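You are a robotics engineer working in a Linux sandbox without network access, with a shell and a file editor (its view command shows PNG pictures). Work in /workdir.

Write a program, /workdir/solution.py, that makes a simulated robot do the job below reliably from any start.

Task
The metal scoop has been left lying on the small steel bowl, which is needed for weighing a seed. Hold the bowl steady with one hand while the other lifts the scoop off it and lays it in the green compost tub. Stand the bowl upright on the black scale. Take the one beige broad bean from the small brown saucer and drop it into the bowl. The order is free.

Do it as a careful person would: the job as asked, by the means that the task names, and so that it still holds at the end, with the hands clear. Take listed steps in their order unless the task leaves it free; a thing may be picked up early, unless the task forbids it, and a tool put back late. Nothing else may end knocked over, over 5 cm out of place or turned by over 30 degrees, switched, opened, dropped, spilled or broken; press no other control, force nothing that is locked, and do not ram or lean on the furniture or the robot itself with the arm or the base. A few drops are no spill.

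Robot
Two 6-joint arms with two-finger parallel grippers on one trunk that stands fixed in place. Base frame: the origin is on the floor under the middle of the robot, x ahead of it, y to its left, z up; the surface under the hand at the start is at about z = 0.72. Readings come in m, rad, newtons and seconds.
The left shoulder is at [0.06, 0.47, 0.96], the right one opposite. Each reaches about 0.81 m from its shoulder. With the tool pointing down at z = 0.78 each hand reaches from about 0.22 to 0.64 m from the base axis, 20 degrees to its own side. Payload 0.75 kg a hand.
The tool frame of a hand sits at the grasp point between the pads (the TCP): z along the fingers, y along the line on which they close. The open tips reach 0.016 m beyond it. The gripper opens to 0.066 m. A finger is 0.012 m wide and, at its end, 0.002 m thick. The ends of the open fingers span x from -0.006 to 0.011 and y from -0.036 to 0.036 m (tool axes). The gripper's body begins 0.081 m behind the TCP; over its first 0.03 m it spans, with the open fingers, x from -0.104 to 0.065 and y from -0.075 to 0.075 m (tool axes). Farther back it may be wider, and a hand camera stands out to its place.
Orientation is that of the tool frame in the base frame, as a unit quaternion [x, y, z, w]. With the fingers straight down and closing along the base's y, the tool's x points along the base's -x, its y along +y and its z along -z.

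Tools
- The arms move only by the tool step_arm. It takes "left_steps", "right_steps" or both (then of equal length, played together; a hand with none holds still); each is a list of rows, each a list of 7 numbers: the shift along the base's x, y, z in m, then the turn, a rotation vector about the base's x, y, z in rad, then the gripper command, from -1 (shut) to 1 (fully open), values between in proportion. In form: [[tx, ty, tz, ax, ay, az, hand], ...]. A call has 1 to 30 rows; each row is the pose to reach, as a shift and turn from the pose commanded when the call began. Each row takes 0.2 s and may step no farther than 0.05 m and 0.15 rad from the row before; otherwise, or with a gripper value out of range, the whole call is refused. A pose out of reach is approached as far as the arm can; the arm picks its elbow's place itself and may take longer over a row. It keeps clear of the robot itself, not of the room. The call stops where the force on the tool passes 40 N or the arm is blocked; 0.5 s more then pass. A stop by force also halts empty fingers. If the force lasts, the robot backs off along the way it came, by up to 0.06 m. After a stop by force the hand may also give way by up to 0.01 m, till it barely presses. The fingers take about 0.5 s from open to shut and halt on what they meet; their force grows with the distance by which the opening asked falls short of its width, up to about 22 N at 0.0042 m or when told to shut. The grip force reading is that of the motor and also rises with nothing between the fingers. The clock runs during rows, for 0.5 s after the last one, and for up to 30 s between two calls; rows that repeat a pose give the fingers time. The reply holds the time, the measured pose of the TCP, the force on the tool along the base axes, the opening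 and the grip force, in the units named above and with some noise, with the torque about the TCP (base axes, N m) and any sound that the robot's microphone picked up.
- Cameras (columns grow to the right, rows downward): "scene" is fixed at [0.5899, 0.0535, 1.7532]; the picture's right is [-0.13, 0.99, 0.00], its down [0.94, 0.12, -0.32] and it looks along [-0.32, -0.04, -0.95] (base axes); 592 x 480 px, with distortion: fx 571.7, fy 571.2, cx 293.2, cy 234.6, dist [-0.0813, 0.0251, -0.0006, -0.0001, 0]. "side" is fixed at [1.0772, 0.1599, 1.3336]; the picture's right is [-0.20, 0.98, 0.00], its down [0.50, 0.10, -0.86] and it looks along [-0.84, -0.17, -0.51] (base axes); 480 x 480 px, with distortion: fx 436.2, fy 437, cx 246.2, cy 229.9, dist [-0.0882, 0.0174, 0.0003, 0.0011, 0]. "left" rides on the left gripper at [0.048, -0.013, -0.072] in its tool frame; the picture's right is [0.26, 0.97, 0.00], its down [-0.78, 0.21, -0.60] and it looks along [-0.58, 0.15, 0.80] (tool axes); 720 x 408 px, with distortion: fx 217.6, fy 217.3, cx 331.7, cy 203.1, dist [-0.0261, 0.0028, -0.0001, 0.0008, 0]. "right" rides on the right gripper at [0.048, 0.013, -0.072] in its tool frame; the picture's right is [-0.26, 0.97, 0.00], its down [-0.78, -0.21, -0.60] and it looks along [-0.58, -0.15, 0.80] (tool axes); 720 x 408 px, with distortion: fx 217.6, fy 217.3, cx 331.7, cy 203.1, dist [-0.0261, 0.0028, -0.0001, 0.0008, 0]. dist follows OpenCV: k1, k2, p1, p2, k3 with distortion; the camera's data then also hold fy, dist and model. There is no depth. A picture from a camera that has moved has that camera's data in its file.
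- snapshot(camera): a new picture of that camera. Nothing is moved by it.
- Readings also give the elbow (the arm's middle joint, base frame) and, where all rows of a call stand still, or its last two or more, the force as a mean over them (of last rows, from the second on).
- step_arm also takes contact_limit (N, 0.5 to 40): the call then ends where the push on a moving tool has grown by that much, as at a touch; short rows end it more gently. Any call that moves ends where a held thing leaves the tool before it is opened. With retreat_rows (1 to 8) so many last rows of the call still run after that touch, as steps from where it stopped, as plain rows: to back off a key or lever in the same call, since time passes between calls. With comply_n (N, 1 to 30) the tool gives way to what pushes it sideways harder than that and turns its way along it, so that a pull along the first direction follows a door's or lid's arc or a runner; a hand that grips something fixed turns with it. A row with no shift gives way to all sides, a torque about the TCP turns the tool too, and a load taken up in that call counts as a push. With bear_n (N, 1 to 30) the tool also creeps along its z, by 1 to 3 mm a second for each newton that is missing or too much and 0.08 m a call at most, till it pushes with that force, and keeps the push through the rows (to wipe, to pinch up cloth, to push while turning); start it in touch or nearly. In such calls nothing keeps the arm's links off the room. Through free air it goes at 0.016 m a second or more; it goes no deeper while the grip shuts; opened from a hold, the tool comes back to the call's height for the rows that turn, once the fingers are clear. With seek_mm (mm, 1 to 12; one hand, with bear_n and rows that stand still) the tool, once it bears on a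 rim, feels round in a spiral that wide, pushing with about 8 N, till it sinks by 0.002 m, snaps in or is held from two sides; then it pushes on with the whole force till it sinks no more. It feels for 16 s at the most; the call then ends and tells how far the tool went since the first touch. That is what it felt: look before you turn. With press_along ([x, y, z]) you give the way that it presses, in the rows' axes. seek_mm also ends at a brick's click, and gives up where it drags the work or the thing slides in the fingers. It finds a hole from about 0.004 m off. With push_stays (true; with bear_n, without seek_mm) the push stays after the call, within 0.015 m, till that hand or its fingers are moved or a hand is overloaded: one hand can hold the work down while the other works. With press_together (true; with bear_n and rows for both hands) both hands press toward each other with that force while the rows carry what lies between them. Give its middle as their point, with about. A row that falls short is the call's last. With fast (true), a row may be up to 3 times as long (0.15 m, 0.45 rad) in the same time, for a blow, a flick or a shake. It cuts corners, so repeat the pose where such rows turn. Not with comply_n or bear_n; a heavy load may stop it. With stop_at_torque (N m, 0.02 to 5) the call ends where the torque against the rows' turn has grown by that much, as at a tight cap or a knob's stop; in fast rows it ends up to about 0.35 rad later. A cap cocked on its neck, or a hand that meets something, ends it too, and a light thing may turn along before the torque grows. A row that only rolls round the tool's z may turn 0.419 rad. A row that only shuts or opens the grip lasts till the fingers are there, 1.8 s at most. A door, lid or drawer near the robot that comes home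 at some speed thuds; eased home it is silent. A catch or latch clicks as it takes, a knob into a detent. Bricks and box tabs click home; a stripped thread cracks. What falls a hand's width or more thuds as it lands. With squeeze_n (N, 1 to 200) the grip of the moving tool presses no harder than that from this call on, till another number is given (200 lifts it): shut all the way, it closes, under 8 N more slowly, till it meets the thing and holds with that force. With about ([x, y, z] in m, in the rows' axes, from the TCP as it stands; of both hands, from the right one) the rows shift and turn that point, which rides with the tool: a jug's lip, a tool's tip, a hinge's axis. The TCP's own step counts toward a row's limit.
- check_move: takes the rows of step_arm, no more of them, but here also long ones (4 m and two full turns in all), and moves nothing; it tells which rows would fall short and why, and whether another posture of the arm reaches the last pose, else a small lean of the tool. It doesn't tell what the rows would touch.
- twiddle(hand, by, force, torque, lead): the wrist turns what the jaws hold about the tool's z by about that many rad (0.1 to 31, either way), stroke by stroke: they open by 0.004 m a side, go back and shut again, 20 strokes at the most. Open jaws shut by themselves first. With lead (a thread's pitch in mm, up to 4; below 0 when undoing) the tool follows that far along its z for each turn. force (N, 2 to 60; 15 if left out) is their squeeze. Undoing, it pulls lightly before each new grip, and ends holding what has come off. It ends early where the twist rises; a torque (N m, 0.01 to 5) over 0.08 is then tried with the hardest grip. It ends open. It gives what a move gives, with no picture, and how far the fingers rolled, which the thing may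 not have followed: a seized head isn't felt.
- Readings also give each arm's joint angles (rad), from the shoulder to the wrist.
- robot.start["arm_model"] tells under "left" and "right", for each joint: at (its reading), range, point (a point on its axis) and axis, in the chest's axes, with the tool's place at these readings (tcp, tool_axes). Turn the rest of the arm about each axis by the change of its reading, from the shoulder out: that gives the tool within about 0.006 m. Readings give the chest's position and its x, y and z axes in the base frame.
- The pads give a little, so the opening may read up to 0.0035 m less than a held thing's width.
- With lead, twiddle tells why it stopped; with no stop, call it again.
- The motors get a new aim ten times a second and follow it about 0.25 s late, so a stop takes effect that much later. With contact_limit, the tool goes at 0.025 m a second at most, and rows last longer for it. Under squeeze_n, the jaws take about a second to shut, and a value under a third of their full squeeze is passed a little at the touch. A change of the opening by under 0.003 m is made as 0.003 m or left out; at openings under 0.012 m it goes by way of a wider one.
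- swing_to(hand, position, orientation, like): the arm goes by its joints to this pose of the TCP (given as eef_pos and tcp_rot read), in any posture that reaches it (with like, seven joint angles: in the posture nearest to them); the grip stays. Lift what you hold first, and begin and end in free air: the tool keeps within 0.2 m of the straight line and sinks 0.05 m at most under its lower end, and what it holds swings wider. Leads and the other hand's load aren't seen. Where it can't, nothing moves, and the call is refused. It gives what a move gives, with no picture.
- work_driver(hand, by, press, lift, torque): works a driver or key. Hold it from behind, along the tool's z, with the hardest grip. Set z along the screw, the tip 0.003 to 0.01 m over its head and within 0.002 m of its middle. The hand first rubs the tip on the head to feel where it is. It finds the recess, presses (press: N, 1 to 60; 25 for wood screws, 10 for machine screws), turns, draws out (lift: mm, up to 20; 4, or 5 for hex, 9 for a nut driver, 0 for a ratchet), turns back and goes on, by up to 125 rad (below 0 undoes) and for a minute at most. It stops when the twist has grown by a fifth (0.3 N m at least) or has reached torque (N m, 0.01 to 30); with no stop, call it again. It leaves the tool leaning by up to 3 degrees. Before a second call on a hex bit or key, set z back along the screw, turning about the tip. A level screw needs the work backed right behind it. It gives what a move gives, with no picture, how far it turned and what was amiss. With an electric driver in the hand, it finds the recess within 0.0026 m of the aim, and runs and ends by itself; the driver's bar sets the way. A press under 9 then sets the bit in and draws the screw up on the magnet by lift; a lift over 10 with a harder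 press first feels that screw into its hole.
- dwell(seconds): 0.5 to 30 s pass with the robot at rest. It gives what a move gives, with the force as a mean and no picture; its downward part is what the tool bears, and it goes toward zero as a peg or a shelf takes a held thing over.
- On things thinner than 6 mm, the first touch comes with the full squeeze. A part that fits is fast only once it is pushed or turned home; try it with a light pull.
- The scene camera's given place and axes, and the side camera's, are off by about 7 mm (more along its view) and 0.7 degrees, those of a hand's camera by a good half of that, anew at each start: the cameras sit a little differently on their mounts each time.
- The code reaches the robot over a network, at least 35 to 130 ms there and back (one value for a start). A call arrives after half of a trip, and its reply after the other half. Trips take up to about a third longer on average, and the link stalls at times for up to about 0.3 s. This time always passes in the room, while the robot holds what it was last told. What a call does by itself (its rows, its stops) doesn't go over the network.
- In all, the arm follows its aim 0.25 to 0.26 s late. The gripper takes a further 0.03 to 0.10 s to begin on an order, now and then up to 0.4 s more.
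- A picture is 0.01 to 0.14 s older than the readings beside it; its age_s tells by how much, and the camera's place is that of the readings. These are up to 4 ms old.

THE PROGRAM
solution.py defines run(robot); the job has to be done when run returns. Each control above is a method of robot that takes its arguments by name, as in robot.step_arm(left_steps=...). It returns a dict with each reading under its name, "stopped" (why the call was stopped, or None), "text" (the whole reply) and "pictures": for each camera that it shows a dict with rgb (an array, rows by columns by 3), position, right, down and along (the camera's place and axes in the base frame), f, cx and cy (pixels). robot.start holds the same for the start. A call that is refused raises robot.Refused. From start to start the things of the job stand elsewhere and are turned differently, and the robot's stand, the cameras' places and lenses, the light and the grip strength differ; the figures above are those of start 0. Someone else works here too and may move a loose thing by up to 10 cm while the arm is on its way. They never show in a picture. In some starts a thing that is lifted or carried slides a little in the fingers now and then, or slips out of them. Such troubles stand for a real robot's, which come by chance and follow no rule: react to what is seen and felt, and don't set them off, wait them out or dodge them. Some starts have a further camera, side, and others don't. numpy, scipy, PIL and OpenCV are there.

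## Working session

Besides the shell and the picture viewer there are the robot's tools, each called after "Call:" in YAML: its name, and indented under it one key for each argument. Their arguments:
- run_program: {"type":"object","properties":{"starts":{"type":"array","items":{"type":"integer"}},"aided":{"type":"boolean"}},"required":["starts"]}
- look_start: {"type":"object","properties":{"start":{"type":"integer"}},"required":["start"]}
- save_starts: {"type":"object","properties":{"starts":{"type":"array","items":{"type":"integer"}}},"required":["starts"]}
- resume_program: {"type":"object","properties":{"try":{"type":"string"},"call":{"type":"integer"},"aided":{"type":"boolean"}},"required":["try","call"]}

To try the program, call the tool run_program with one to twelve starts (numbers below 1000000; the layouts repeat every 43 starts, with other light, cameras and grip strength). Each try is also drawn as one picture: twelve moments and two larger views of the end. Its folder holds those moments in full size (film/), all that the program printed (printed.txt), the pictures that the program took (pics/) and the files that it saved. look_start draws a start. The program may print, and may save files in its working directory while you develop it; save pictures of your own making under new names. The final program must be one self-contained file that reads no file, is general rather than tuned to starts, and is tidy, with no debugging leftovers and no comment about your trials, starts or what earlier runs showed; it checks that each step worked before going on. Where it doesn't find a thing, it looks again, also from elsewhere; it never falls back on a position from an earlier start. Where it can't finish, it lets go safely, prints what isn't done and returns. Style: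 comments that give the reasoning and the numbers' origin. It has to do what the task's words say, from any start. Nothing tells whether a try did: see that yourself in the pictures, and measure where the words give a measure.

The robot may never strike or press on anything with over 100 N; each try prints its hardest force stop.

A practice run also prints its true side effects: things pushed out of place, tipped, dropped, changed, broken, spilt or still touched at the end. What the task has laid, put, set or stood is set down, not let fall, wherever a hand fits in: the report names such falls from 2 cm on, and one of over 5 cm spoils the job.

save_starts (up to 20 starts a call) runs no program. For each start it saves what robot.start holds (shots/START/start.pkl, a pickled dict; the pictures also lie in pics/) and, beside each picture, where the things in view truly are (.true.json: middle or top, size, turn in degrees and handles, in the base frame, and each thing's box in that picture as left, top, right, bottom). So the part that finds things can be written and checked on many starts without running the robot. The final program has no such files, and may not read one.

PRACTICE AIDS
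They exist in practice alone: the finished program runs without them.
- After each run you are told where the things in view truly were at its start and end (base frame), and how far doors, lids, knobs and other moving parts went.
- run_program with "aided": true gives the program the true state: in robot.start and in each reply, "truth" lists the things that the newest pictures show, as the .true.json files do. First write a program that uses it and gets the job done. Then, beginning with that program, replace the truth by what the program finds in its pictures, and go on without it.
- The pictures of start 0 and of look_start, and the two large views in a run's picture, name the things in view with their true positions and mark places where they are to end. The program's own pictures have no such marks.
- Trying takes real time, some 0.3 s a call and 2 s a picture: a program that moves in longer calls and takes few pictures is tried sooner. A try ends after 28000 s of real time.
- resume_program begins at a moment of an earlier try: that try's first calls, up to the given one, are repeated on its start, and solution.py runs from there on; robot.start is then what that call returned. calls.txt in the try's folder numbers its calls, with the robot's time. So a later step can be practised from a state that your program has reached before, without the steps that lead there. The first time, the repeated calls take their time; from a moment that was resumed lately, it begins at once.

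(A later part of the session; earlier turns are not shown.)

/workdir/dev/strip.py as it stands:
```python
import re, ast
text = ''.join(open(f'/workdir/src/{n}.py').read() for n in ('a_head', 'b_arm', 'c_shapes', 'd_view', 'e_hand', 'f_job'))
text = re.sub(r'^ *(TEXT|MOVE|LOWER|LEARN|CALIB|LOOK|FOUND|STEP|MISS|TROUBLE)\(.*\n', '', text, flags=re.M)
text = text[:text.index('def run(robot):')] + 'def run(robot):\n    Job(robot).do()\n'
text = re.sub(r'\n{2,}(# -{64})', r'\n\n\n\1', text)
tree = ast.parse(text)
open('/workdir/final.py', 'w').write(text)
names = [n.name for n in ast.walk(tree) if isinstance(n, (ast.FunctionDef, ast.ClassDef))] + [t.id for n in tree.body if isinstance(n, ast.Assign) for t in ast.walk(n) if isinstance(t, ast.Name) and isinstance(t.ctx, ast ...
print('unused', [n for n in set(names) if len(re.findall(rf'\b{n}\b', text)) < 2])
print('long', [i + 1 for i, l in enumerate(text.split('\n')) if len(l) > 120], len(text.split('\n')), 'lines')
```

Call:
run_program:
  starts: [92,8,4,13,17,24]
  aided: true

```text
start 92: the program ran to its end; ended at 386 s after 253 calls; force stops 0; side effects: none; picture: runs/034_start92/film.png
truly, at the start (base frame, m): weighing dish middle [0.455, -0.05, 0.743], turned -90.0 degrees; compost scoop middle [0.455, -0.059, 0.778], turned -89.0 degrees; compost tub middle [0.355, 0.243, 0.765], turned 105.0 degrees; seed scale pan top [0.443, -0.3, 0.738], turned -90.0 degrees; broad bean seed middle [0.33, -0.15, 0.727], turned -90.0 degrees; wire card holder middle [0.687, -0.38, 0.983], turned -90.0 degrees; seed scale middle [0.425, -0.3, 0.729], turned -90.0 degrees; seed scale tare button middle [0.339, -0.355, 0.739], slid to -0.0 (shut 0.0, open 0.002); tansy leaves middle [0.715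, -0.191, 0.844], turned to 0.1 degrees (shut 0.0, open 75.0); tagetes leaves middle [0.719, -0.489, 0.882], turned to 0.1 degrees (shut 0.0, open 75.0); bean saucer middle [0.33, -0.15, 0.73], turned -90.0 degrees; tansy leaves middle [0.716, -0.138, 0.831], turned to 0.0 degrees (shut 0.0, open 75.0); comfrey leaves middle [0.671, 0.216, 0.861], turned to 0.0 degrees (shut 0.0, open 75.0); tansy leaves middle [0.675, -0.07, 0.842], turned to 0.3 degrees (shut 0.0, open 75.0); comfrey leaves middle [0.666, 0.261, 0.871], turned to 0.2 degrees (shut 0.0, open 75.0); tansy leaves middle [0.69, -0.017, 0.844], turned to -0.0 degrees (shut 0.0, open 75.0)
truly, at the end (base frame, m): weighing dish middle [0.447, -0.299, 0.761], turned -137.0 degrees; compost scoop middle [0.348, 0.248, 0.762], turned -110.0 degrees; compost tub middle [0.355, 0.243, 0.765], turned 105.0 degrees; seed scale pan top [0.443, -0.3, 0.738], turned -90.0 degrees; broad bean seed middle [0.449, -0.301, 0.745], turned -86.0 degrees; seed scale tare button middle [0.339, -0.355, 0.739], slid to -0.0 (shut 0.0, open 0.002); seed scale middle [0.425, -0.3, 0.729], turned -90.0 degrees; bean saucer middle [0.329, -0.148, 0.73], turned -90.0 degrees; comfrey leaves middle [0.657, 0.36, 0.88], turned to 0.6 degrees (shut 0.0, open 75.0); wire card holder middle [0.687, -0.38, 0.983], turned -90.0 degrees; comfrey leaves middle [0.666, 0.261, 0.871], turned to 0.2 degrees (shut 0.0, open 75.0); comfrey leaves middle [0.691, 0.336, 0.872], turned to -0.3 degrees (shut 0.0, open 75.0); comfrey leaves middle [0.671, 0.216, 0.861], turned to 0.0 degrees (shut 0.0, open 75.0)
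truly, parts that move: seed scale tare button slides from 0 (shut) to 2 (open) mm: -0 at the start, -0 to -0 on the way, -0 at the end; tansy leaves turns from 0 (shut) to 75 (open) degrees: 0.1 at the start, 0 to 0.1 on the way, 0 at the end; tagetes leaves turns from 0 (shut) to 75 (open) degrees: 0.1 at the start, 0.1 to 0.1 on the way, 0.1 at the end; comfrey leaves turns from 0 (shut) to 75 (open) degrees: 0 at the start, 0 to 0.2 on the way, 0 at the end; tansy leaves turns from 0 (shut) to 75 (open) degrees: 0.3 at the start, -0 to 0.3 on the way, -0 at the end; tagetes leaves turns from 0 (shut) to 75 (open) degrees: 0.1 at the start, 0.1 to 0.1 on the way, 0.1 at the end; comfrey leaves turns from 0 (shut) to 75 (open) degrees: 0.6 at the start, 0 to 0.6 on the way, 0.6 at the end; tagetes leaves turns from 0 (shut) to 75 (open) degrees: -0 at the start, -0 to -0 on the way, -0 at the end
FAULT ('at scoop', 'raise')
move_scoop: injected miss
FAULT ('at scoop', 'raise')
move_scoop: injected miss
Done.

start 8: the program ran to its end; ended at 359 s after 231 calls; force stops 0; side effects: none; picture: runs/034_start8/film.png
truly, at the start (base frame, m): weighing dish middle [0.405, -0.05, 0.743], turned -90.0 degrees; compost scoop middle [0.405, -0.059, 0.778], turned -89.0 degrees; compost tub middle [0.338, 0.245, 0.765], turned -27.0 degrees; seed scale pan top [0.393, -0.3, 0.738], turned -90.0 degrees; broad bean seed middle [0.28, -0.15, 0.727], turned -90.0 degrees; wire card holder middle [0.637, -0.38, 0.983], turned -90.0 degrees; seed scale middle [0.375, -0.3, 0.729], turned -90.0 degrees; tansy leaves middle [0.665, -0.191, 0.844], turned to 0.1 degrees (shut 0.0, open 75.0); comfrey leaves middle [0.621, 0.216, 0.861], turned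 to 0.0 degrees (shut 0.0, open 75.0); comfrey leaves middle [0.616, 0.261, 0.871], turned to 0.2 degrees (shut 0.0, open 75.0); tansy leaves middle [0.625, -0.07, 0.842], turned to 0.3 degrees (shut 0.0, open 75.0); tansy leaves middle [0.666, -0.138, 0.831], turned to 0.0 degrees (shut 0.0, open 75.0); seed scale tare button middle [0.289, -0.355, 0.739], slid to -0.0 (shut 0.0, open 0.002); bean saucer middle [0.28, -0.15, 0.73], turned -90.0 degrees; tansy leaves middle [0.64, -0.017, 0.844], turned to -0.0 degrees (shut 0.0, open 75.0); tansy plant middle [0.668, -0.169, 0.766], turned -86.0 degrees
truly, at the end (base frame, m): weighing dish middle [0.396, -0.302, 0.761], turned -138.0 degrees; compost scoop middle [0.333, 0.24, 0.762], turned -60.0 degrees; compost tub middle [0.338, 0.245, 0.765], turned -27.0 degrees; seed scale pan top [0.393, -0.3, 0.738], turned -90.0 degrees; broad bean seed middle [0.398, -0.304, 0.745], turned -87.0 degrees; seed scale tare button middle [0.289, -0.355, 0.739], slid to -0.0 (shut 0.0, open 0.002); seed scale middle [0.375, -0.3, 0.729], turned -90.0 degrees; comfrey leaves middle [0.607, 0.36, 0.88], turned to 0.6 degrees (shut 0.0, open 75.0); wire card holder middle [0.637, -0.38, 0.983], turned -90.0 degrees; bean saucer middle [0.286, -0.15, 0.73], turned -90.0 degrees; comfrey leaves middle [0.616, 0.261, 0.871], turned to 0.2 degrees (shut 0.0, open 75.0); comfrey leaves middle [0.641, 0.336, 0.872], turned to -0.3 degrees (shut 0.0, open 75.0); comfrey leaves middle [0.621, 0.216, 0.861], turned to 0.0 degrees (shut 0.0, open 75.0); tagetes leaves middle [0.669, -0.489, 0.882], turned to 0.1 degrees (shut 0.0, open 75.0); comfrey plant middle [0.63, 0.352, 0.769], turned -87.0 degrees
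truly, parts that move: tansy leaves turns from 0 (shut) to 75 (open) degrees: 0.1 at the start, 0 to 0.1 on the way, 0 at the end; comfrey leaves turns from 0 (shut) to 75 (open) degrees: 0 at the start, 0 to 0.2 on the way, 0 at the end; tansy leaves turns from 0 (shut) to 75 (open) degrees: 0.3 at the start, -0 to 0.3 on the way, 0.3 at the end; seed scale tare button slides from 0 (shut) to 2 (open) mm: -0 at the start, -0 to -0 on the way, -0 at the end; tansy leaves turns from 0 (shut) to 75 (open) degrees: 0.4 at the start, 0.4 to 0.4 on the way, 0.4 at the end; tagetes leaves turns from 0 (shut) to 75 (open) degrees: 0.1 at the start, 0.1 to 0.1 on the way, 0.1 at the end; comfrey leaves turns from 0 (shut) to 75 (open) degrees: 0.6 at the start, -0.3 to 0.6 on the way, -0.3 at the end; tansy leaves turns from 0 (shut) to 75 (open) degrees: 0.3 at the start, 0.3 to 0.3 on the way, 0.3 at the end
FAULT ('scooplift', 'drop')
move_scoop: injected slip
Done.

start 4: the program ran to its end; ended at 558 s after 328 calls; force stops 0; side effects: none; picture: runs/034_start4/film.png
truly, at the start (base frame, m): weighing dish middle [0.455, -0.05, 0.743], turned -90.0 degrees; compost scoop middle [0.455, -0.06, 0.778], turned -89.0 degrees; compost tub middle [0.358, 0.307, 0.765], turned -178.0 degrees; seed scale pan top [0.443, -0.3, 0.738], turned -90.0 degrees; broad bean seed middle [0.33, -0.15, 0.727], turned -90.0 degrees; bean saucer middle [0.33, -0.15, 0.73], turned -90.0 degrees; seed scale middle [0.425, -0.3, 0.729], turned -90.0 degrees; seed scale tare button middle [0.339, -0.355, 0.739], slid to -0.0 (shut 0.0, open 0.002); comfrey leaves middle [0.671, 0.216, 0.861], turned to 0.0 degrees (shut 0.0, open 75.0); comfrey leaves middle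 [0.666, 0.261, 0.871], turned to 0.2 degrees (shut 0.0, open 75.0); wire card holder middle [0.687, -0.38, 0.983], turned -90.0 degrees; tansy leaves middle [0.69, -0.018, 0.844], turned to -0.0 degrees (shut 0.0, open 75.0); tansy leaves middle [0.674, -0.07, 0.842], turned to 0.3 degrees (shut 0.0, open 75.0); comfrey leaves middle [0.657, 0.36, 0.88], turned to 0.6 degrees (shut 0.0, open 75.0); comfrey plant middle [0.672, 0.234, 0.769], turned -93.0 degrees; comfrey leaves middle [0.691, 0.335, 0.872], turned to -0.3 degrees (shut 0.0, open 75.0)
truly, at the end (base frame, m): weighing dish middle [0.447, -0.299, 0.761], turned -137.0 degrees; compost scoop middle [0.36, 0.298, 0.762], turned -155.0 degrees; compost tub middle [0.358, 0.307, 0.765], turned -178.0 degrees; seed scale pan top [0.443, -0.3, 0.738], turned -90.0 degrees; broad bean seed middle [0.447, -0.303, 0.745], turned -91.0 degrees; seed scale tare button middle [0.339, -0.355, 0.739], slid to -0.0 (shut 0.0, open 0.002); seed scale middle [0.425, -0.3, 0.729], turned -90.0 degrees; bean saucer middle [0.336, -0.149, 0.73], turned -90.0 degrees; comfrey leaves middle [0.657, 0.36, 0.88], turned to 0.6 degrees (shut 0.0, open 75.0); wire card holder middle [0.687, -0.38, 0.983], turned -90.0 degrees; comfrey leaves middle [0.666, 0.261, 0.871], turned to 0.2 degrees (shut 0.0, open 75.0); comfrey leaves middle [0.691, 0.335, 0.872], turned to -0.3 degrees (shut 0.0, open 75.0); comfrey leaves middle [0.671, 0.216, 0.861], turned to 0.0 degrees (shut 0.0, open 75.0)
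truly, parts that move: seed scale tare button slides from 0 (shut) to 2 (open) mm: -0 at the start, -0 to -0 on the way, -0 at the end; comfrey leaves turns from 0 (shut) to 75 (open) degrees: 0 at the start, 0 to 0.2 on the way, 0 at the end; tansy leaves turns from 0 (shut) to 75 (open) degrees: -0 at the start, -0 to 0.3 on the way, -0 at the end; comfrey leaves turns from 0 (shut) to 75 (open) degrees: 0.6 at the start, -0.3 to 0.6 on the way, -0.3 at the end; tansy leaves turns from 0 (shut) to 75 (open) degrees: 0.1 at the start, 0 to 0.1 on the way, 0 at the end; tagetes leaves turns from 0 (shut) to 75 (open) degrees: 0.1 at the start, 0.1 to 0.1 on the way, 0.1 at the end; comfrey leaves turns from 0 (shut) to 75 (open) degrees: 0 at the start, 0 to 0.6 on the way, 0.6 at the end; tansy leaves turns from 0 (shut) to 75 (open) degrees: 0.3 at the start, 0.3 to 0.3 on the way, 0.3 at the end
FAULT ('held scoop', 'drop', [0, 0, 0.02])
move_scoop: injected slip
move_scoop: the left hand does not get in line
move_scoop: the bowl with the scoop is not where it was
Done.

start 13: the program ran to its end; ended at 366 s after 238 calls; force stops 0; side effects: none; picture: runs/034_start13/film.png
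truly, at the start (base frame, m): weighing dish middle [0.455, -0.05, 0.743], turned -90.0 degrees; compost scoop middle [0.455, -0.059, 0.778], turned -89.0 degrees; compost tub middle [0.359, 0.289, 0.765], turned 178.0 degrees; seed scale pan top [0.443, -0.3, 0.738], turned -90.0 degrees; broad bean seed middle [0.33, -0.15, 0.727], turned -90.0 degrees; seed scale middle [0.425, -0.3, 0.729], turned -90.0 degrees; seed scale tare button middle [0.339, -0.355, 0.739], slid to -0.0 (shut 0.0, open 0.002); bean saucer middle [0.33, -0.15, 0.73], turned -90.0 degrees; wire card holder middle [0.687, -0.38, 0.983], turned -90.0 degrees; tansy leaves middle [0.715, -0.191, 0.844], turned to 0.1 degrees (shut 0.0, open 75.0); tansy leaves middle [0.675, -0.07, 0.842], turned to 0.3 degrees (shut 0.0, open 75.0); tansy leaves middle [0.716, -0.138, 0.831], turned to 0.0 degrees (shut 0.0, open 75.0); tansy leaves middle [0.69, -0.017, 0.844], turned to -0.0 degrees (shut 0.0, open 75.0); comfrey leaves middle [0.671, 0.216, 0.861], turned to 0.0 degrees (shut 0.0, open 75.0); tansy plant middle [0.718, -0.169, 0.766], turned -86.0 degrees; comfrey leaves middle [0.666, 0.261, 0.871], turned to 0.2 degrees (shut 0.0, open 75.0)
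truly, at the end (base frame, m): weighing dish middle [0.45, -0.299, 0.761], turned -141.0 degrees; compost scoop middle [0.361, 0.282, 0.763], turned -154.0 degrees; compost tub middle [0.359, 0.289, 0.765], turned 178.0 degrees; seed scale pan top [0.443, -0.3, 0.738], turned -90.0 degrees; broad bean seed middle [0.467, -0.301, 0.745], turned -78.0 degrees; seed scale tare button middle [0.339, -0.355, 0.739], slid to -0.0 (shut 0.0, open 0.002); seed scale middle [0.425, -0.3, 0.729], turned -90.0 degrees; bean saucer middle [0.328, -0.147, 0.73], turned -90.0 degrees; comfrey leaves middle [0.657, 0.36, 0.88], turned to 0.6 degrees (shut 0.0, open 75.0); wire card holder middle [0.687, -0.38, 0.983], turned -90.0 degrees; comfrey leaves middle [0.666, 0.261, 0.871], turned to 0.2 degrees (shut 0.0, open 75.0); comfrey leaves middle [0.691, 0.336, 0.872], turned to -0.3 degrees (shut 0.0, open 75.0); comfrey leaves middle [0.671, 0.216, 0.861], turned to 0.0 degrees (shut 0.0, open 75.0)
truly, parts that move: seed scale tare button slides from 0 (shut) to 2 (open) mm: -0 at the start, -0 to -0 on the way, -0 at the end; tansy leaves turns from 0 (shut) to 75 (open) degrees: 0.1 at the start, 0 to 0.1 on the way, 0 at the end; tansy leaves turns from 0 (shut) to 75 (open) degrees: 0.3 at the start, -0 to 0.3 on the way, -0 at the end; comfrey leaves turns from 0 (shut) to 75 (open) degrees: 0 at the start, 0 to 0.2 on the way, 0 at the end; tagetes leaves turns from 0 (shut) to 75 (open) degrees: 0.1 at the start, 0.1 to 0.1 on the way, 0.1 at the end; comfrey leaves turns from 0 (shut) to 75 (open) degrees: 0.6 at the start, -0.3 to 0.6 on the way, -0.3 at the end; comfrey leaves turns from 0 (shut) to 75 (open) degrees: 0 at the start, 0 to 0.6 on the way, 0.6 at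 the end; tansy leaves turns from 0 (shut) to 75 (open) degrees: 0.3 at the start, 0.3 to 0.3 on the way, 0.3 at the end
FAULT ('held scoop', 'drop', [0, 0.004, 0.03])
move_scoop: injected slip
Done.

start 17: the program ran to its end; ended at 353 s after 226 calls; force stops 0; side effects: none; picture: runs/034_start17/film.png
truly, at the start (base frame, m): weighing dish middle [0.455, 0.05, 0.743], turned -90.0 degrees; compost scoop middle [0.455, 0.041, 0.778], turned -89.0 degrees; compost tub middle [0.347, 0.379, 0.765], turned -101.0 degrees; seed scale pan top [0.443, -0.2, 0.738], turned -90.0 degrees; broad bean seed middle [0.33, -0.05, 0.727], turned -90.0 degrees; bean saucer middle [0.33, -0.05, 0.73], turned -90.0 degrees; seed scale tare button middle [0.339, -0.255, 0.739], slid to -0.0 (shut 0.0, open 0.002); seed scale middle [0.425, -0.2, 0.729], turned -90.0 degrees; comfrey leaves middle [0.671, 0.316, 0.861], turned to 0.0 degrees (shut 0.0, open 75.0); comfrey leaves middle [0.666, 0.361, 0.871], turned to 0.2 degrees (shut 0.0, open 75.0); tansy leaves middle [0.69, 0.083, 0.844], turned to -0.0 degrees (shut 0.0, open 75.0); tansy leaves middle [0.675, 0.03, 0.842], turned to 0.3 degrees (shut 0.0, open 75.0); comfrey leaves middle [0.657, 0.46, 0.88], turned to 0.6 degrees (shut 0.0, open 75.0); comfrey plant middle [0.672, 0.334, 0.769], turned -93.0 degrees; comfrey leaves middle [0.691, 0.436, 0.872], turned to -0.3 degrees (shut 0.0, open 75.0); tansy plant middle [0.688, 0.058, 0.766], turned -93.0 degrees
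truly, at the end (base frame, m): weighing dish middle [0.448, -0.2, 0.761], turned -126.0 degrees; compost scoop middle [0.335, 0.375, 0.762], turned -137.0 degrees; compost tub middle [0.347, 0.379, 0.765], turned -101.0 degrees; seed scale pan top [0.443, -0.2, 0.738], turned -90.0 degrees; broad bean seed middle [0.446, -0.203, 0.745], turned -83.0 degrees; seed scale tare button middle [0.339, -0.255, 0.739], slid to -0.0 (shut 0.0, open 0.002); seed scale middle [0.425, -0.2, 0.729], turned -90.0 degrees; comfrey leaves middle [0.666, 0.361, 0.871], turned to 0.2 degrees (shut 0.0, open 75.0); comfrey leaves middle [0.657, 0.46, 0.88], turned to 0.6 degrees (shut 0.0, open 75.0); wire card holder middle [0.687, -0.28, 0.983], turned -90.0 degrees; comfrey leaves middle [0.671, 0.316, 0.861], turned to 0.0 degrees (shut 0.0, open 75.0); comfrey leaves middle [0.691, 0.436, 0.872], turned to -0.3 degrees (shut 0.0, open 75.0); bean saucer middle [0.329, -0.05, 0.73], turned -90.0 degrees
truly, parts that move: seed scale tare button slides from 0 (shut) to 2 (open) mm: -0 at the start, -0 to -0 on the way, -0 at the end; comfrey leaves turns from 0 (shut) to 75 (open) degrees: 0 at the start, 0 to 0.2 on the way, 0 at the end; tansy leaves turns from 0 (shut) to 75 (open) degrees: -0 at the start, -0 to 0.3 on the way, -0 at the end; comfrey leaves turns from 0 (shut) to 75 (open) degrees: 0.6 at the start, -0.3 to 0.6 on the way, -0.3 at the end; tansy leaves turns from 0 (shut) to 75 (open) degrees: 0.3 at the start, 0.3 to 0.3 on the way, 0.3 at the end; tansy leaves turns from 0 (shut) to 75 (open) degrees: 0.1 at the start, 0 to 0.1 on the way, 0 at the end; tagetes leaves turns from 0 (shut) to 75 (open) degrees: 0.1 at the start, 0.1 to 0.1 on the way, 0.1 at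 the end; comfrey leaves turns from 0 (shut) to 75 (open) degrees: 0 at the start, 0 to 0 on the way, 0 at the end
FAULT ('scooplift', 'drop')
move_scoop: injected slip
Done.

start 24: the program ran to its end; ended at 346 s after 178 calls; force stops 0; side effects: none; picture: runs/034_start24/film.png
truly, at the start (base frame, m): weighing dish middle [0.455, 0.0, 0.743], turned -90.0 degrees; compost scoop middle [0.455, -0.009, 0.778], turned -89.0 degrees; compost tub middle [0.4, 0.359, 0.765], turned 101.0 degrees; seed scale pan top [0.443, -0.25, 0.738], turned -90.0 degrees; broad bean seed middle [0.33, -0.1, 0.727], turned -90.0 degrees; bean saucer middle [0.33, -0.1, 0.73], turned -90.0 degrees; seed scale tare button middle [0.339, -0.305, 0.739], slid to -0.0 (shut 0.0, open 0.002); seed scale middle [0.425, -0.25, 0.729], turned -90.0 degrees; comfrey leaves middle [0.671, 0.266, 0.861], turned to 0.0 degrees (shut 0.0, open 75.0); comfrey leaves middle [0.666, 0.311, 0.871], turned to 0.2 degrees (shut 0.0, open 75.0); tansy leaves middle [0.69, 0.032, 0.844], turned to -0.0 degrees (shut 0.0, open 75.0); tansy leaves middle [0.675, -0.02, 0.842], turned to 0.3 degrees (shut 0.0, open 75.0); wire card holder middle [0.687, -0.33, 0.983], turned -90.0 degrees; comfrey plant middle [0.672, 0.284, 0.769], turned -93.0 degrees; comfrey leaves middle [0.657, 0.41, 0.88], turned to 0.6 degrees (shut 0.0, open 75.0); tansy leaves middle [0.715, -0.141, 0.844], turned to 0.1 degrees (shut 0.0, open 75.0)
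truly, at the end (base frame, m): weighing dish middle [0.454, 0.001, 0.743], turned -88.0 degrees; compost scoop middle [0.471, 0.008, 0.781], turned -93.0 degrees; compost tub middle [0.4, 0.359, 0.765], turned 101.0 degrees; seed scale pan top [0.443, -0.25, 0.738], turned -90.0 degrees; broad bean seed middle [0.33, -0.1, 0.727], turned -90.0 degrees; seed scale tare button middle [0.339, -0.305, 0.739], slid to -0.0 (shut 0.0, open 0.002); seed scale middle [0.425, -0.25, 0.729], turned -90.0 degrees; comfrey leaves middle [0.657, 0.41, 0.88], turned to 0.6 degrees (shut 0.0, open 75.0); bean saucer middle [0.33, -0.1, 0.73], turned -90.0 degrees; comfrey leaves middle [0.666, 0.311, 0.871], turned to 0.2 degrees (shut 0.0, open 75.0); wire card holder middle [0.687, -0.33, 0.983], turned -90.0 degrees; comfrey leaves middle [0.671, 0.266, 0.861], turned to 0.0 degrees (shut 0.0, open 75.0); comfrey leaves middle [0.691, 0.385, 0.872], turned to -0.3 degrees (shut 0.0, open 75.0)
truly, parts that move: seed scale tare button slides from 0 (shut) to 2 (open) mm: -0 at the start, -0 to -0 on the way, -0 at the end; comfrey leaves turns from 0 (shut) to 75 (open) degrees: 0 at the start, 0 to 0.2 on the way, 0 at the end; tansy leaves turns from 0 (shut) to 75 (open) degrees: -0 at the start, -0 to 0.3 on the way, 0.3 at the end; comfrey leaves turns from 0 (shut) to 75 (open) degrees: 0.6 at the start, -0.3 to 0.6 on the way, -0.3 at the end; tansy leaves turns from 0 (shut) to 75 (open) degrees: 0.1 at the start, 0 to 0.1 on the way, 0 at the end; tagetes leaves turns from 0 (shut) to 75 (open) degrees: 0.1 at the start, 0.1 to 0.1 on the way, 0.1 at the end; comfrey leaves turns from 0 (shut) to 75 (open) degrees: 0 at the start, 0 to 0 on the way, 0 at the end; tansy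 leaves turns from 0 (shut) to 75 (open) degrees: 0.3 at the start, 0.3 to 0.3 on the way, 0.3 at the end
FAULT ('scooplift', 'drop', [0.005, 0.02, 0.015])
move_scoop: injected slip
move_scoop: the scoop is not where it was
move_scoop: the fingers shut beside the scoop
move_scoop: the fingers shut beside the scoop
move_scoop: the scoop is not where it was
Not done: scoop laid in the tub; bowl stood on the scale; bean dropped into the bowl
```

```bash
cd /workdir && python dev/strip.py && cp final.py solution.py; for r in 24 4; do echo "=== $r"; awk '/^FAULT/{t=1} t' runs/034_start$r/out.txt | grep -v -E "^  [lr] t=|TUB|look scene|look side|feel" | sed 's/ shift.*//; s/| scale.*//; s/| bean.*thought/thought/' | cut -c1-150 | head -75; done
```

```text
unused ['__matmul__']
long [] 1615 lines
=== 24
FAULT ('scooplift', 'drop', [0.005, 0.02, 0.015])
TROUBLE injected slip
     dish [454.   1. 744.] y-88 t2 | scoop [463.  11. 782.] y-89 t13 
 [20] look left
     LIGHT_SCOOP [494.2 322.  835.4] yaw -15 tip [-0.4 -2.2] q 0.46 s 1.00 off [ 23.2 314.  104.4] trueyaw -93.0
 [23] look right
     STACK [440.8  12.7 719. ] yaw 43 tip [-2.1 -2.3] q 0.36 s 0.86 off [-13.2  11.7  -1. ] trueyaw -88.0
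     SCOOP [421.2  -8.3 777.3] yaw 48 tip [-2.1 -2.3] q 0.29 s 0.87 off [-49.8 -16.3  46.3] trueyaw -93.0
     SCOOP_HANDLE [420.4  -8.7 777.3] yaw 47 tip [-2.1 -2.3] q 0.15 s 1.00 off [-50.6 -16.7  46.3] trueyaw -93.0
     BOWL [440.9  12.7 719. ] yaw 48 tip [-2.1 -2.3] q 0.77 s 0.16 off [-13.1  11.7  -1. ] trueyaw -88.0
 [24] look left
     SCOOP [ 445.4 -163.8  774.6] yaw -100 tip [-0.4 -2.2] q 0.49 s 0.91 off [ -25.6 -171.8   43.6] trueyaw -93.0
     LIGHT_SCOOP [ 378.7 -102.5  797.4] yaw 90 tip [-0.4 -2.2] q 0.60 s 1.00 off [ -92.3 -110.5   66.4] trueyaw -93.0
 [25] look left
     SCOOP [341.6 313.7 814.6] yaw 100 tip [-0.4 -2.2] q 0.52 s 1.00 off [-129.4  305.7   83.6] trueyaw -93.0
     LIGHT_SCOOP [393.8 220.7 777.3] yaw -100 tip [-0.4 -2.2] q 0.48 s 1.00 off [-77.2 212.7  46.3] trueyaw -93.0
 [26] look left
     SCOOP [337.4 295.  812.3] yaw 97 tip [-0.4 -2.2] q 0.38 s 0.89 off [-133.6  287.    81.3] trueyaw -93.0
 [27] look left
     SCOOP [338.4 293.8 809.3] yaw 93 tip [-0.4 -2.2] q 0.31 s 0.79 off [-132.6  285.8   78.3] trueyaw -93.0
TROUBLE the scoop is not where it was
     dish [454.   1. 743.] y-88 t0 | scoop [471.   8. 781.] y-93 t25 
 [29] look left
     LIGHT_SCOOP [523.4 330.6 880.8] yaw 2 tip [-0.3 -1.9] q 0.57 s 1.00 off [ 52.4 322.6 149.8] trueyaw -93.0
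 [32] look right
     STACK [438.9  10.9 717.9] yaw 45 tip [-1.8 -2.5] q 0.37 s 0.86 off [-15.1   9.9  -2.1] trueyaw -88.0
     SCOOP [421.  -10.5 776.1] yaw 52 tip [-1.8 -2.5] q 0.30 s 0.86 off [-50.  -18.5  45.1] trueyaw -93.0
     SCOOP_HANDLE [421.8 -10.4 776.1] yaw 52 tip [-1.8 -2.5] q 0.15 s 1.00 off [-49.2 -18.4  45.1] trueyaw -93.0
     BOWL [439.3  11.1 717.9] yaw 52 tip [-1.8 -2.5] q 0.77 s 0.16 off [-14.7  10.1  -2.1] trueyaw -88.0
 [33] look left
     SCOOP [233.7 294.1 808.2] yaw 90 tip [-0.3 -1.9] q 0.46 s 0.59 off [-237.3  286.1   77.2] trueyaw -93.0
     LIGHT_SCOOP [294.6 422.6 744.5] yaw 110 tip [-0.3 -1.9] q 0.47 s 1.00 off [-176.4  414.6   13.5] trueyaw -93.0
 [34] look left
     SCOOP [595.  197.5 826.1] yaw 2 tip [-0.3 -1.9] q 0.54 s 1.00 off [124.  189.5  95.1] trueyaw -93.0
     LIGHT_SCOOP [392.2 219.8 777.6] yaw -96 tip [-0.3 -1.9] q 0.47 s 1.00 off [-78.8 211.8  46.6] trueyaw -93.0
 [35] look left
     SCOOP [591.  207.6 818.8] yaw 4 tip [-0.3 -1.9] q 0.48 s 1.00 off [120.  199.6  87.8] trueyaw -93.0
 [36] look left
     SCOOP [591.9 208.9 815.4] yaw 3 tip [-0.3 -1.9] q 0.45 s 1.00 off [120.9 200.9  84.4] trueyaw -93.0
 [37] look left
     SCOOP [595.9 209.3 812. ] yaw 7 tip [-0.3 -1.9] q 0.40 s 1.00 off [124.9 201.3  81. ] trueyaw -93.0
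   miss [ 2.   2.  54.2]
 [38] at scoop left
     gap 41.8 | dish [454.   1. 743.] y-88 t0 | scoop [471.   8. 781.] y-93 t25 | bean [ 330. -100.  727.] y-90 t0
TROUBLE the fingers shut beside the scoop
     dish [454.   1. 743.] y-88 t0 | scoop [471.   8. 781.] y-93 t25 
 [40] look left
     LIGHT_SCOOP [534.5 332.4 867.1] yaw -7 tip [-0.6 -2.1] q 0.58 s 1.00 off [ 63.5 324.4 136.1] trueyaw -93.0
 [43] look right
     STACK [439.7  12.2 718.8] yaw 45 tip [-2.  -2.5] q 0.36 s 0.86 off [-14.3  11.2  -1.2] trueyaw -88.0
     SCOOP [419.5  -9.5 777.4] yaw 49 tip [-2.  -2.5] q 0.29 s 0.87 off [-51.5 -17.5  46.4] trueyaw -93.0
     SCOOP_HANDLE [419.1  -9.4 777.4] yaw 48 tip [-2.  -2.5] q 0.15 s 1.00 off [-51.9 -17.4  46.4] trueyaw -93.0
     BOWL [439.7  12.1 718.8] yaw 49 tip [-2.  -2.5] q 0.75 s 0.16 off [-14.3  11.1  -1.2] trueyaw -88.0
 [44] look left
     SCOOP [586.7 197.7 762.5] yaw -4 tip [-0.6 -2.1] q 0.35 s 1.00 off [115.7 189.7  31.5] trueyaw -93.0
     LIGHT_SCOOP [425.4 226.  828.7] yaw -90 tip [-0.6 -2.1] q 0.53 s 0.67 off [-45.6 218.   97.7] trueyaw -93.0
 [45] look left
     SCOOP [341.4 315.9 813.7] yaw 100 tip [-0.6 -2.1] q 0.51 s 1.00 off [-129.6  307.9   82.7] trueyaw -93.0
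     LIGHT_SCOOP [391.3 220.6 778.6] yaw -96 tip [-0.6 -2.1] q 0.47 s 1.00 off [-79.7 212.6  47.6] trueyaw -93.0
 [46] look left
     SCOOP [332.  335.4 810.3] yaw 96 tip [-0.6 -2.1] q 0.41 s 0.73 off [-139.   327.4   79.3] trueyaw -93.0
 [47] look left
     SCOOP [328.8 346.3 803.2] yaw 97 tip [-0.6 -2.1] q 0.41 s 0.75 off [-142.2  338.3   72.2] trueyaw -93.0
 [48] look left
     SCOOP [329.1 346.4 803. ] yaw 95 tip [-0.6 -2.1] q 0.39 s 0.83 off [-141.9  338.4   72. ] trueyaw -93.0
   miss [ 1.5  1.  48.3]
 [49] at scoop left
     gap 41.8 | dish [454.   1. 743.] y-88 t0 | scoop [471.   8. 781.] y-93 t25 | bean [ 330. -100.  727.] y-90 t0
TROUBLE the fingers shut beside the scoop
     dish [454.   1. 743.] y-88 t0 | scoop [471.   8. 781.] y-93 t25 
 [51] look left
     LIGHT_SCOOP [529.5 333.5 867.9] yaw -6 tip [-0.5 -1.9] q 0.54 s 1.00 off [ 58.5 325.5 136.9] trueyaw -93.0
 [54] look right
     STACK [439.9  12.8 719. ] yaw 45 tip [-2.2 -2.4] q 0.36 s 0.86 off [-14.1  11.8  -1. ] trueyaw -88.0
     SCOOP [420.5  -9.8 777. ] yaw 55 tip [-2.2 -2.4] q 0.29 s 0.88 off [-50.5 -17.8  46. ] trueyaw -93.0
=== 4
FAULT ('held scoop', 'drop', [0, 0, 0.02])
TROUBLE injected slip
     dish [438. -29. 744.] y-89 t1 | scoop [449. -38. 780.] y-97 t22 
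 [21] look left
     LIGHT_SCOOP [290.  418.4 792.5] yaw 87 tip [-2.2 -0.5] q 0.38 s 1.00 off [-160.   456.4   62.5] trueyaw -98.0
 [24] look right
     STACK [439.7 -32.  721.7] yaw 88 tip [3.5 0.3] q 0.40 s 0.93 off [ 1.7 -3.   1.7] trueyaw -89.0
     SCOOP [450.6 -45.4 779.6] yaw 82 tip [3.5 0.3] q 0.52 s 0.87 off [ 0.6 -7.4 49.6] trueyaw -98.0
     SCOOP_HANDLE [451.2 -45.3 779.6] yaw 81 tip [3.5 0.3] q 0.49 s 1.00 off [ 1.2 -7.3 49.6] trueyaw -98.0
     BOWL [439.4 -32.4 721.5] yaw 82 tip [3.5 0.3] q 0.85 s 0.47 off [ 1.4 -3.4  1.5] trueyaw -89.0
 [25] to bowl right
     gap 65.9 | dish [438. -29. 743.] y-89 t0 | scoop [450. -38. 779.] y-98 t23 | bean [ 330. -150.  727.] y-90 t0
 [26] look right
     STACK [433.3 -30.6 719.7] yaw 83 tip [ 2.2 -0.6] q 0.51 s 0.75 off [-4.7 -1.6 -0.3] trueyaw -89.0
 [27] look right
     STACK [433.1 -30.3 718. ] yaw 83 tip [ 1.8 -1.6] q 0.51 s 0.66 off [-4.9 -1.3 -2. ] trueyaw -89.0
 [28] look right
     STACK [434.7 -30.8 718.7] yaw 85 tip [ 2.3 -1.6] q 0.51 s 0.59 off [-3.3 -1.8 -1.3] trueyaw -89.0
   miss [ 2.7  2.6 25.6]
 [29] at bowl right
     gap 19.2 | dish [438. -29. 743.] y-89 t0 | scoop [450. -38. 779.] y-98 t23 | bean [ 330. -150.  727.] y-90 t0
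 [30] held bowl right
     gap 2.6 | dish [434. -30. 744.] y-91 t1 | scoop [446. -38. 780.] y-98 t22 thought [435.4 -28.6 718.6] y85 pitch -0
 [31] look left
     STACK [440.9 -24.8 719.2] yaw 82 tip [-3.3 -1.2] q 0.53 s 0.86 off [ 5.9  5.2 -0.8] trueyaw -91.0
   miss [ 2.  21.8]
 [32] at bowl right
     gap 12.5 | dish [423. -13. 743.] y-91 t0 | scoop [435. -22. 779.] y-98 t23 | bean [ 330. -150.  727.] y-90 t0
 [33] held bowl right
     gap 2.9 | dish [423. -13. 744.] y-90 t1 | scoop [426. -20. 779.] y-95 t9 thought [423.6 -11.4 718.8] y85 pitch -0
 [34] look left
     STACK [422.8 -13.7 708.7] yaw 87 tip [-2.6 -4.3] q 0.39 s 0.66 off [ -0.2  -1.7 -10.3] trueyaw -90.0
 [35] look left
     STACK [432.4 -19.  709.6] yaw 87 tip [-3.3 -4.8] q 0.36 s 0.47 off [  9.4  -7.  -10.4] trueyaw -90.0
   miss [ 4.4  9.7 47.2]
 [36] look left
     STACK [430.9 -13.  711.2] yaw 88 tip [-5.4 -5.1] q 0.45 s 0.33 off [ 7.9 -1.  -8.8] trueyaw -90.0
   miss [ 6.4  3.1 35.5]
 [37] look left
     STACK [428.1 -11.9 719.2] yaw 85 tip [-5.3 -4.8] q 0.50 s 0.25 off [ 5.1  0.1 -0.8] trueyaw -90.0
   miss [ 9.1  1.7 37.6]
 [38] look left
     STACK [426.6  -8.4 718.6] yaw 86 tip [-6.4 -4.8] q 0.46 s 0.34 off [ 3.6  3.6 -0.4] trueyaw -90.0
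   miss [ 6.   2.5 39.2]
 [39] look left
     STACK [426.  -15.3 716.9] yaw 84 tip [-6.5 -5.8] q 0.39 s 0.47 off [ 3.  -3.3 -2.1] trueyaw -90.0
TROUBLE the left hand does not get in line
     dish [423. -12. 744.] y-90 t1 | scoop [429. -23. 780.] y-97 t22 
 [41] look left
     LIGHT_SCOOP [353.5 212.  791.1] yaw -98 tip [-3.7 -0.5] q 0.33 s 0.93 off [-75.5 235.   60.1] trueyaw -97.0
 [44] look right
     STACK [418.9 -13.7 720. ] yaw 85 tip [ 2.8 -1. ] q 0.46 s 0.93 off [-4.1 -1.7  0. ] trueyaw -90.0
     SCOOP [424.9 -26.2 777.6] yaw 81 tip [ 2.8 -1. ] q 0.53 s 0.89 off [-4.1 -3.2 46.6] trueyaw -97.0
     SCOOP_HANDLE [425.1 -25.3 777.6] yaw 81 tip [ 2.8 -1. ] q 0.51 s 1.00 off [-3.9 -2.3 46.6] trueyaw -97.0
     BOWL [417.9 -13.2 719.9] yaw 81 tip [ 2.8 -1. ] q 0.82 s 0.43 off [-5.1 -1.2 -0.1] trueyaw -90.0
 [45] to bowl right
     gap 65.9 | dish [423. -12. 743.] y-90 t0 | scoop [429. -23. 779.] y-97 t23 | bean [ 330. -150.  727.] y-90 t0
 [46] look right
     STACK [415.8 -14.1 715.9] yaw 80 tip [ 2.5 -1.4] q 0.53 s 0.73 off [-7.2 -2.1 -4.1] trueyaw -90.0
 [47] look right
     STACK [417.8 -13.7 716. ] yaw 80 tip [ 2.6 -2. ] q 0.52 s 0.65 off [-5.2 -1.7 -4. ] trueyaw -90.0
 [48] look right
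     STACK [419.3 -13.8 718.3] yaw 81 tip [ 3.2 -1.4] q 0.53 s 0.60 off [-3.7 -1.8 -1.7] trueyaw -90.0
   miss [ 0.4  2.1 25.3]
 [49] at bowl right
     gap 18.6 | dish [423. -12. 743.] y-90 t0 | scoop [429. -23. 779.] y-97 t23 | bean [ 330. -150.  727.] y-90 t0
 [50] held bowl right
     gap 3.2 | dish [420. -13. 744.] y-92 t1 | scoop [416. -23. 779.] y-95 t9 thought [420.2 -11.5 718.3] y81 pitch 0
 [51] look left
     STACK [422.3 -11.9 715.2] yaw 85 tip [-2.3 -2.3] q 0.38 s 0.75 off [ 2.3  1.1 -4.8] trueyaw -92.0
   miss [ 6.2 -0.3]
 [52] look left
     STACK [419.1 -37.1 705.9] yaw 99 tip [-1.5 -4.7] q 0.45 s 0.73 off [ -0.9 -24.1 -14.1] trueyaw -92.0
 [53] look left
     STACK [428.5 -24.6 713.8] yaw 114 tip [-2.9 -4.4] q 0.33 s 0.48 off [  8.5 -10.6  -6.2] trueyaw -94.0
```

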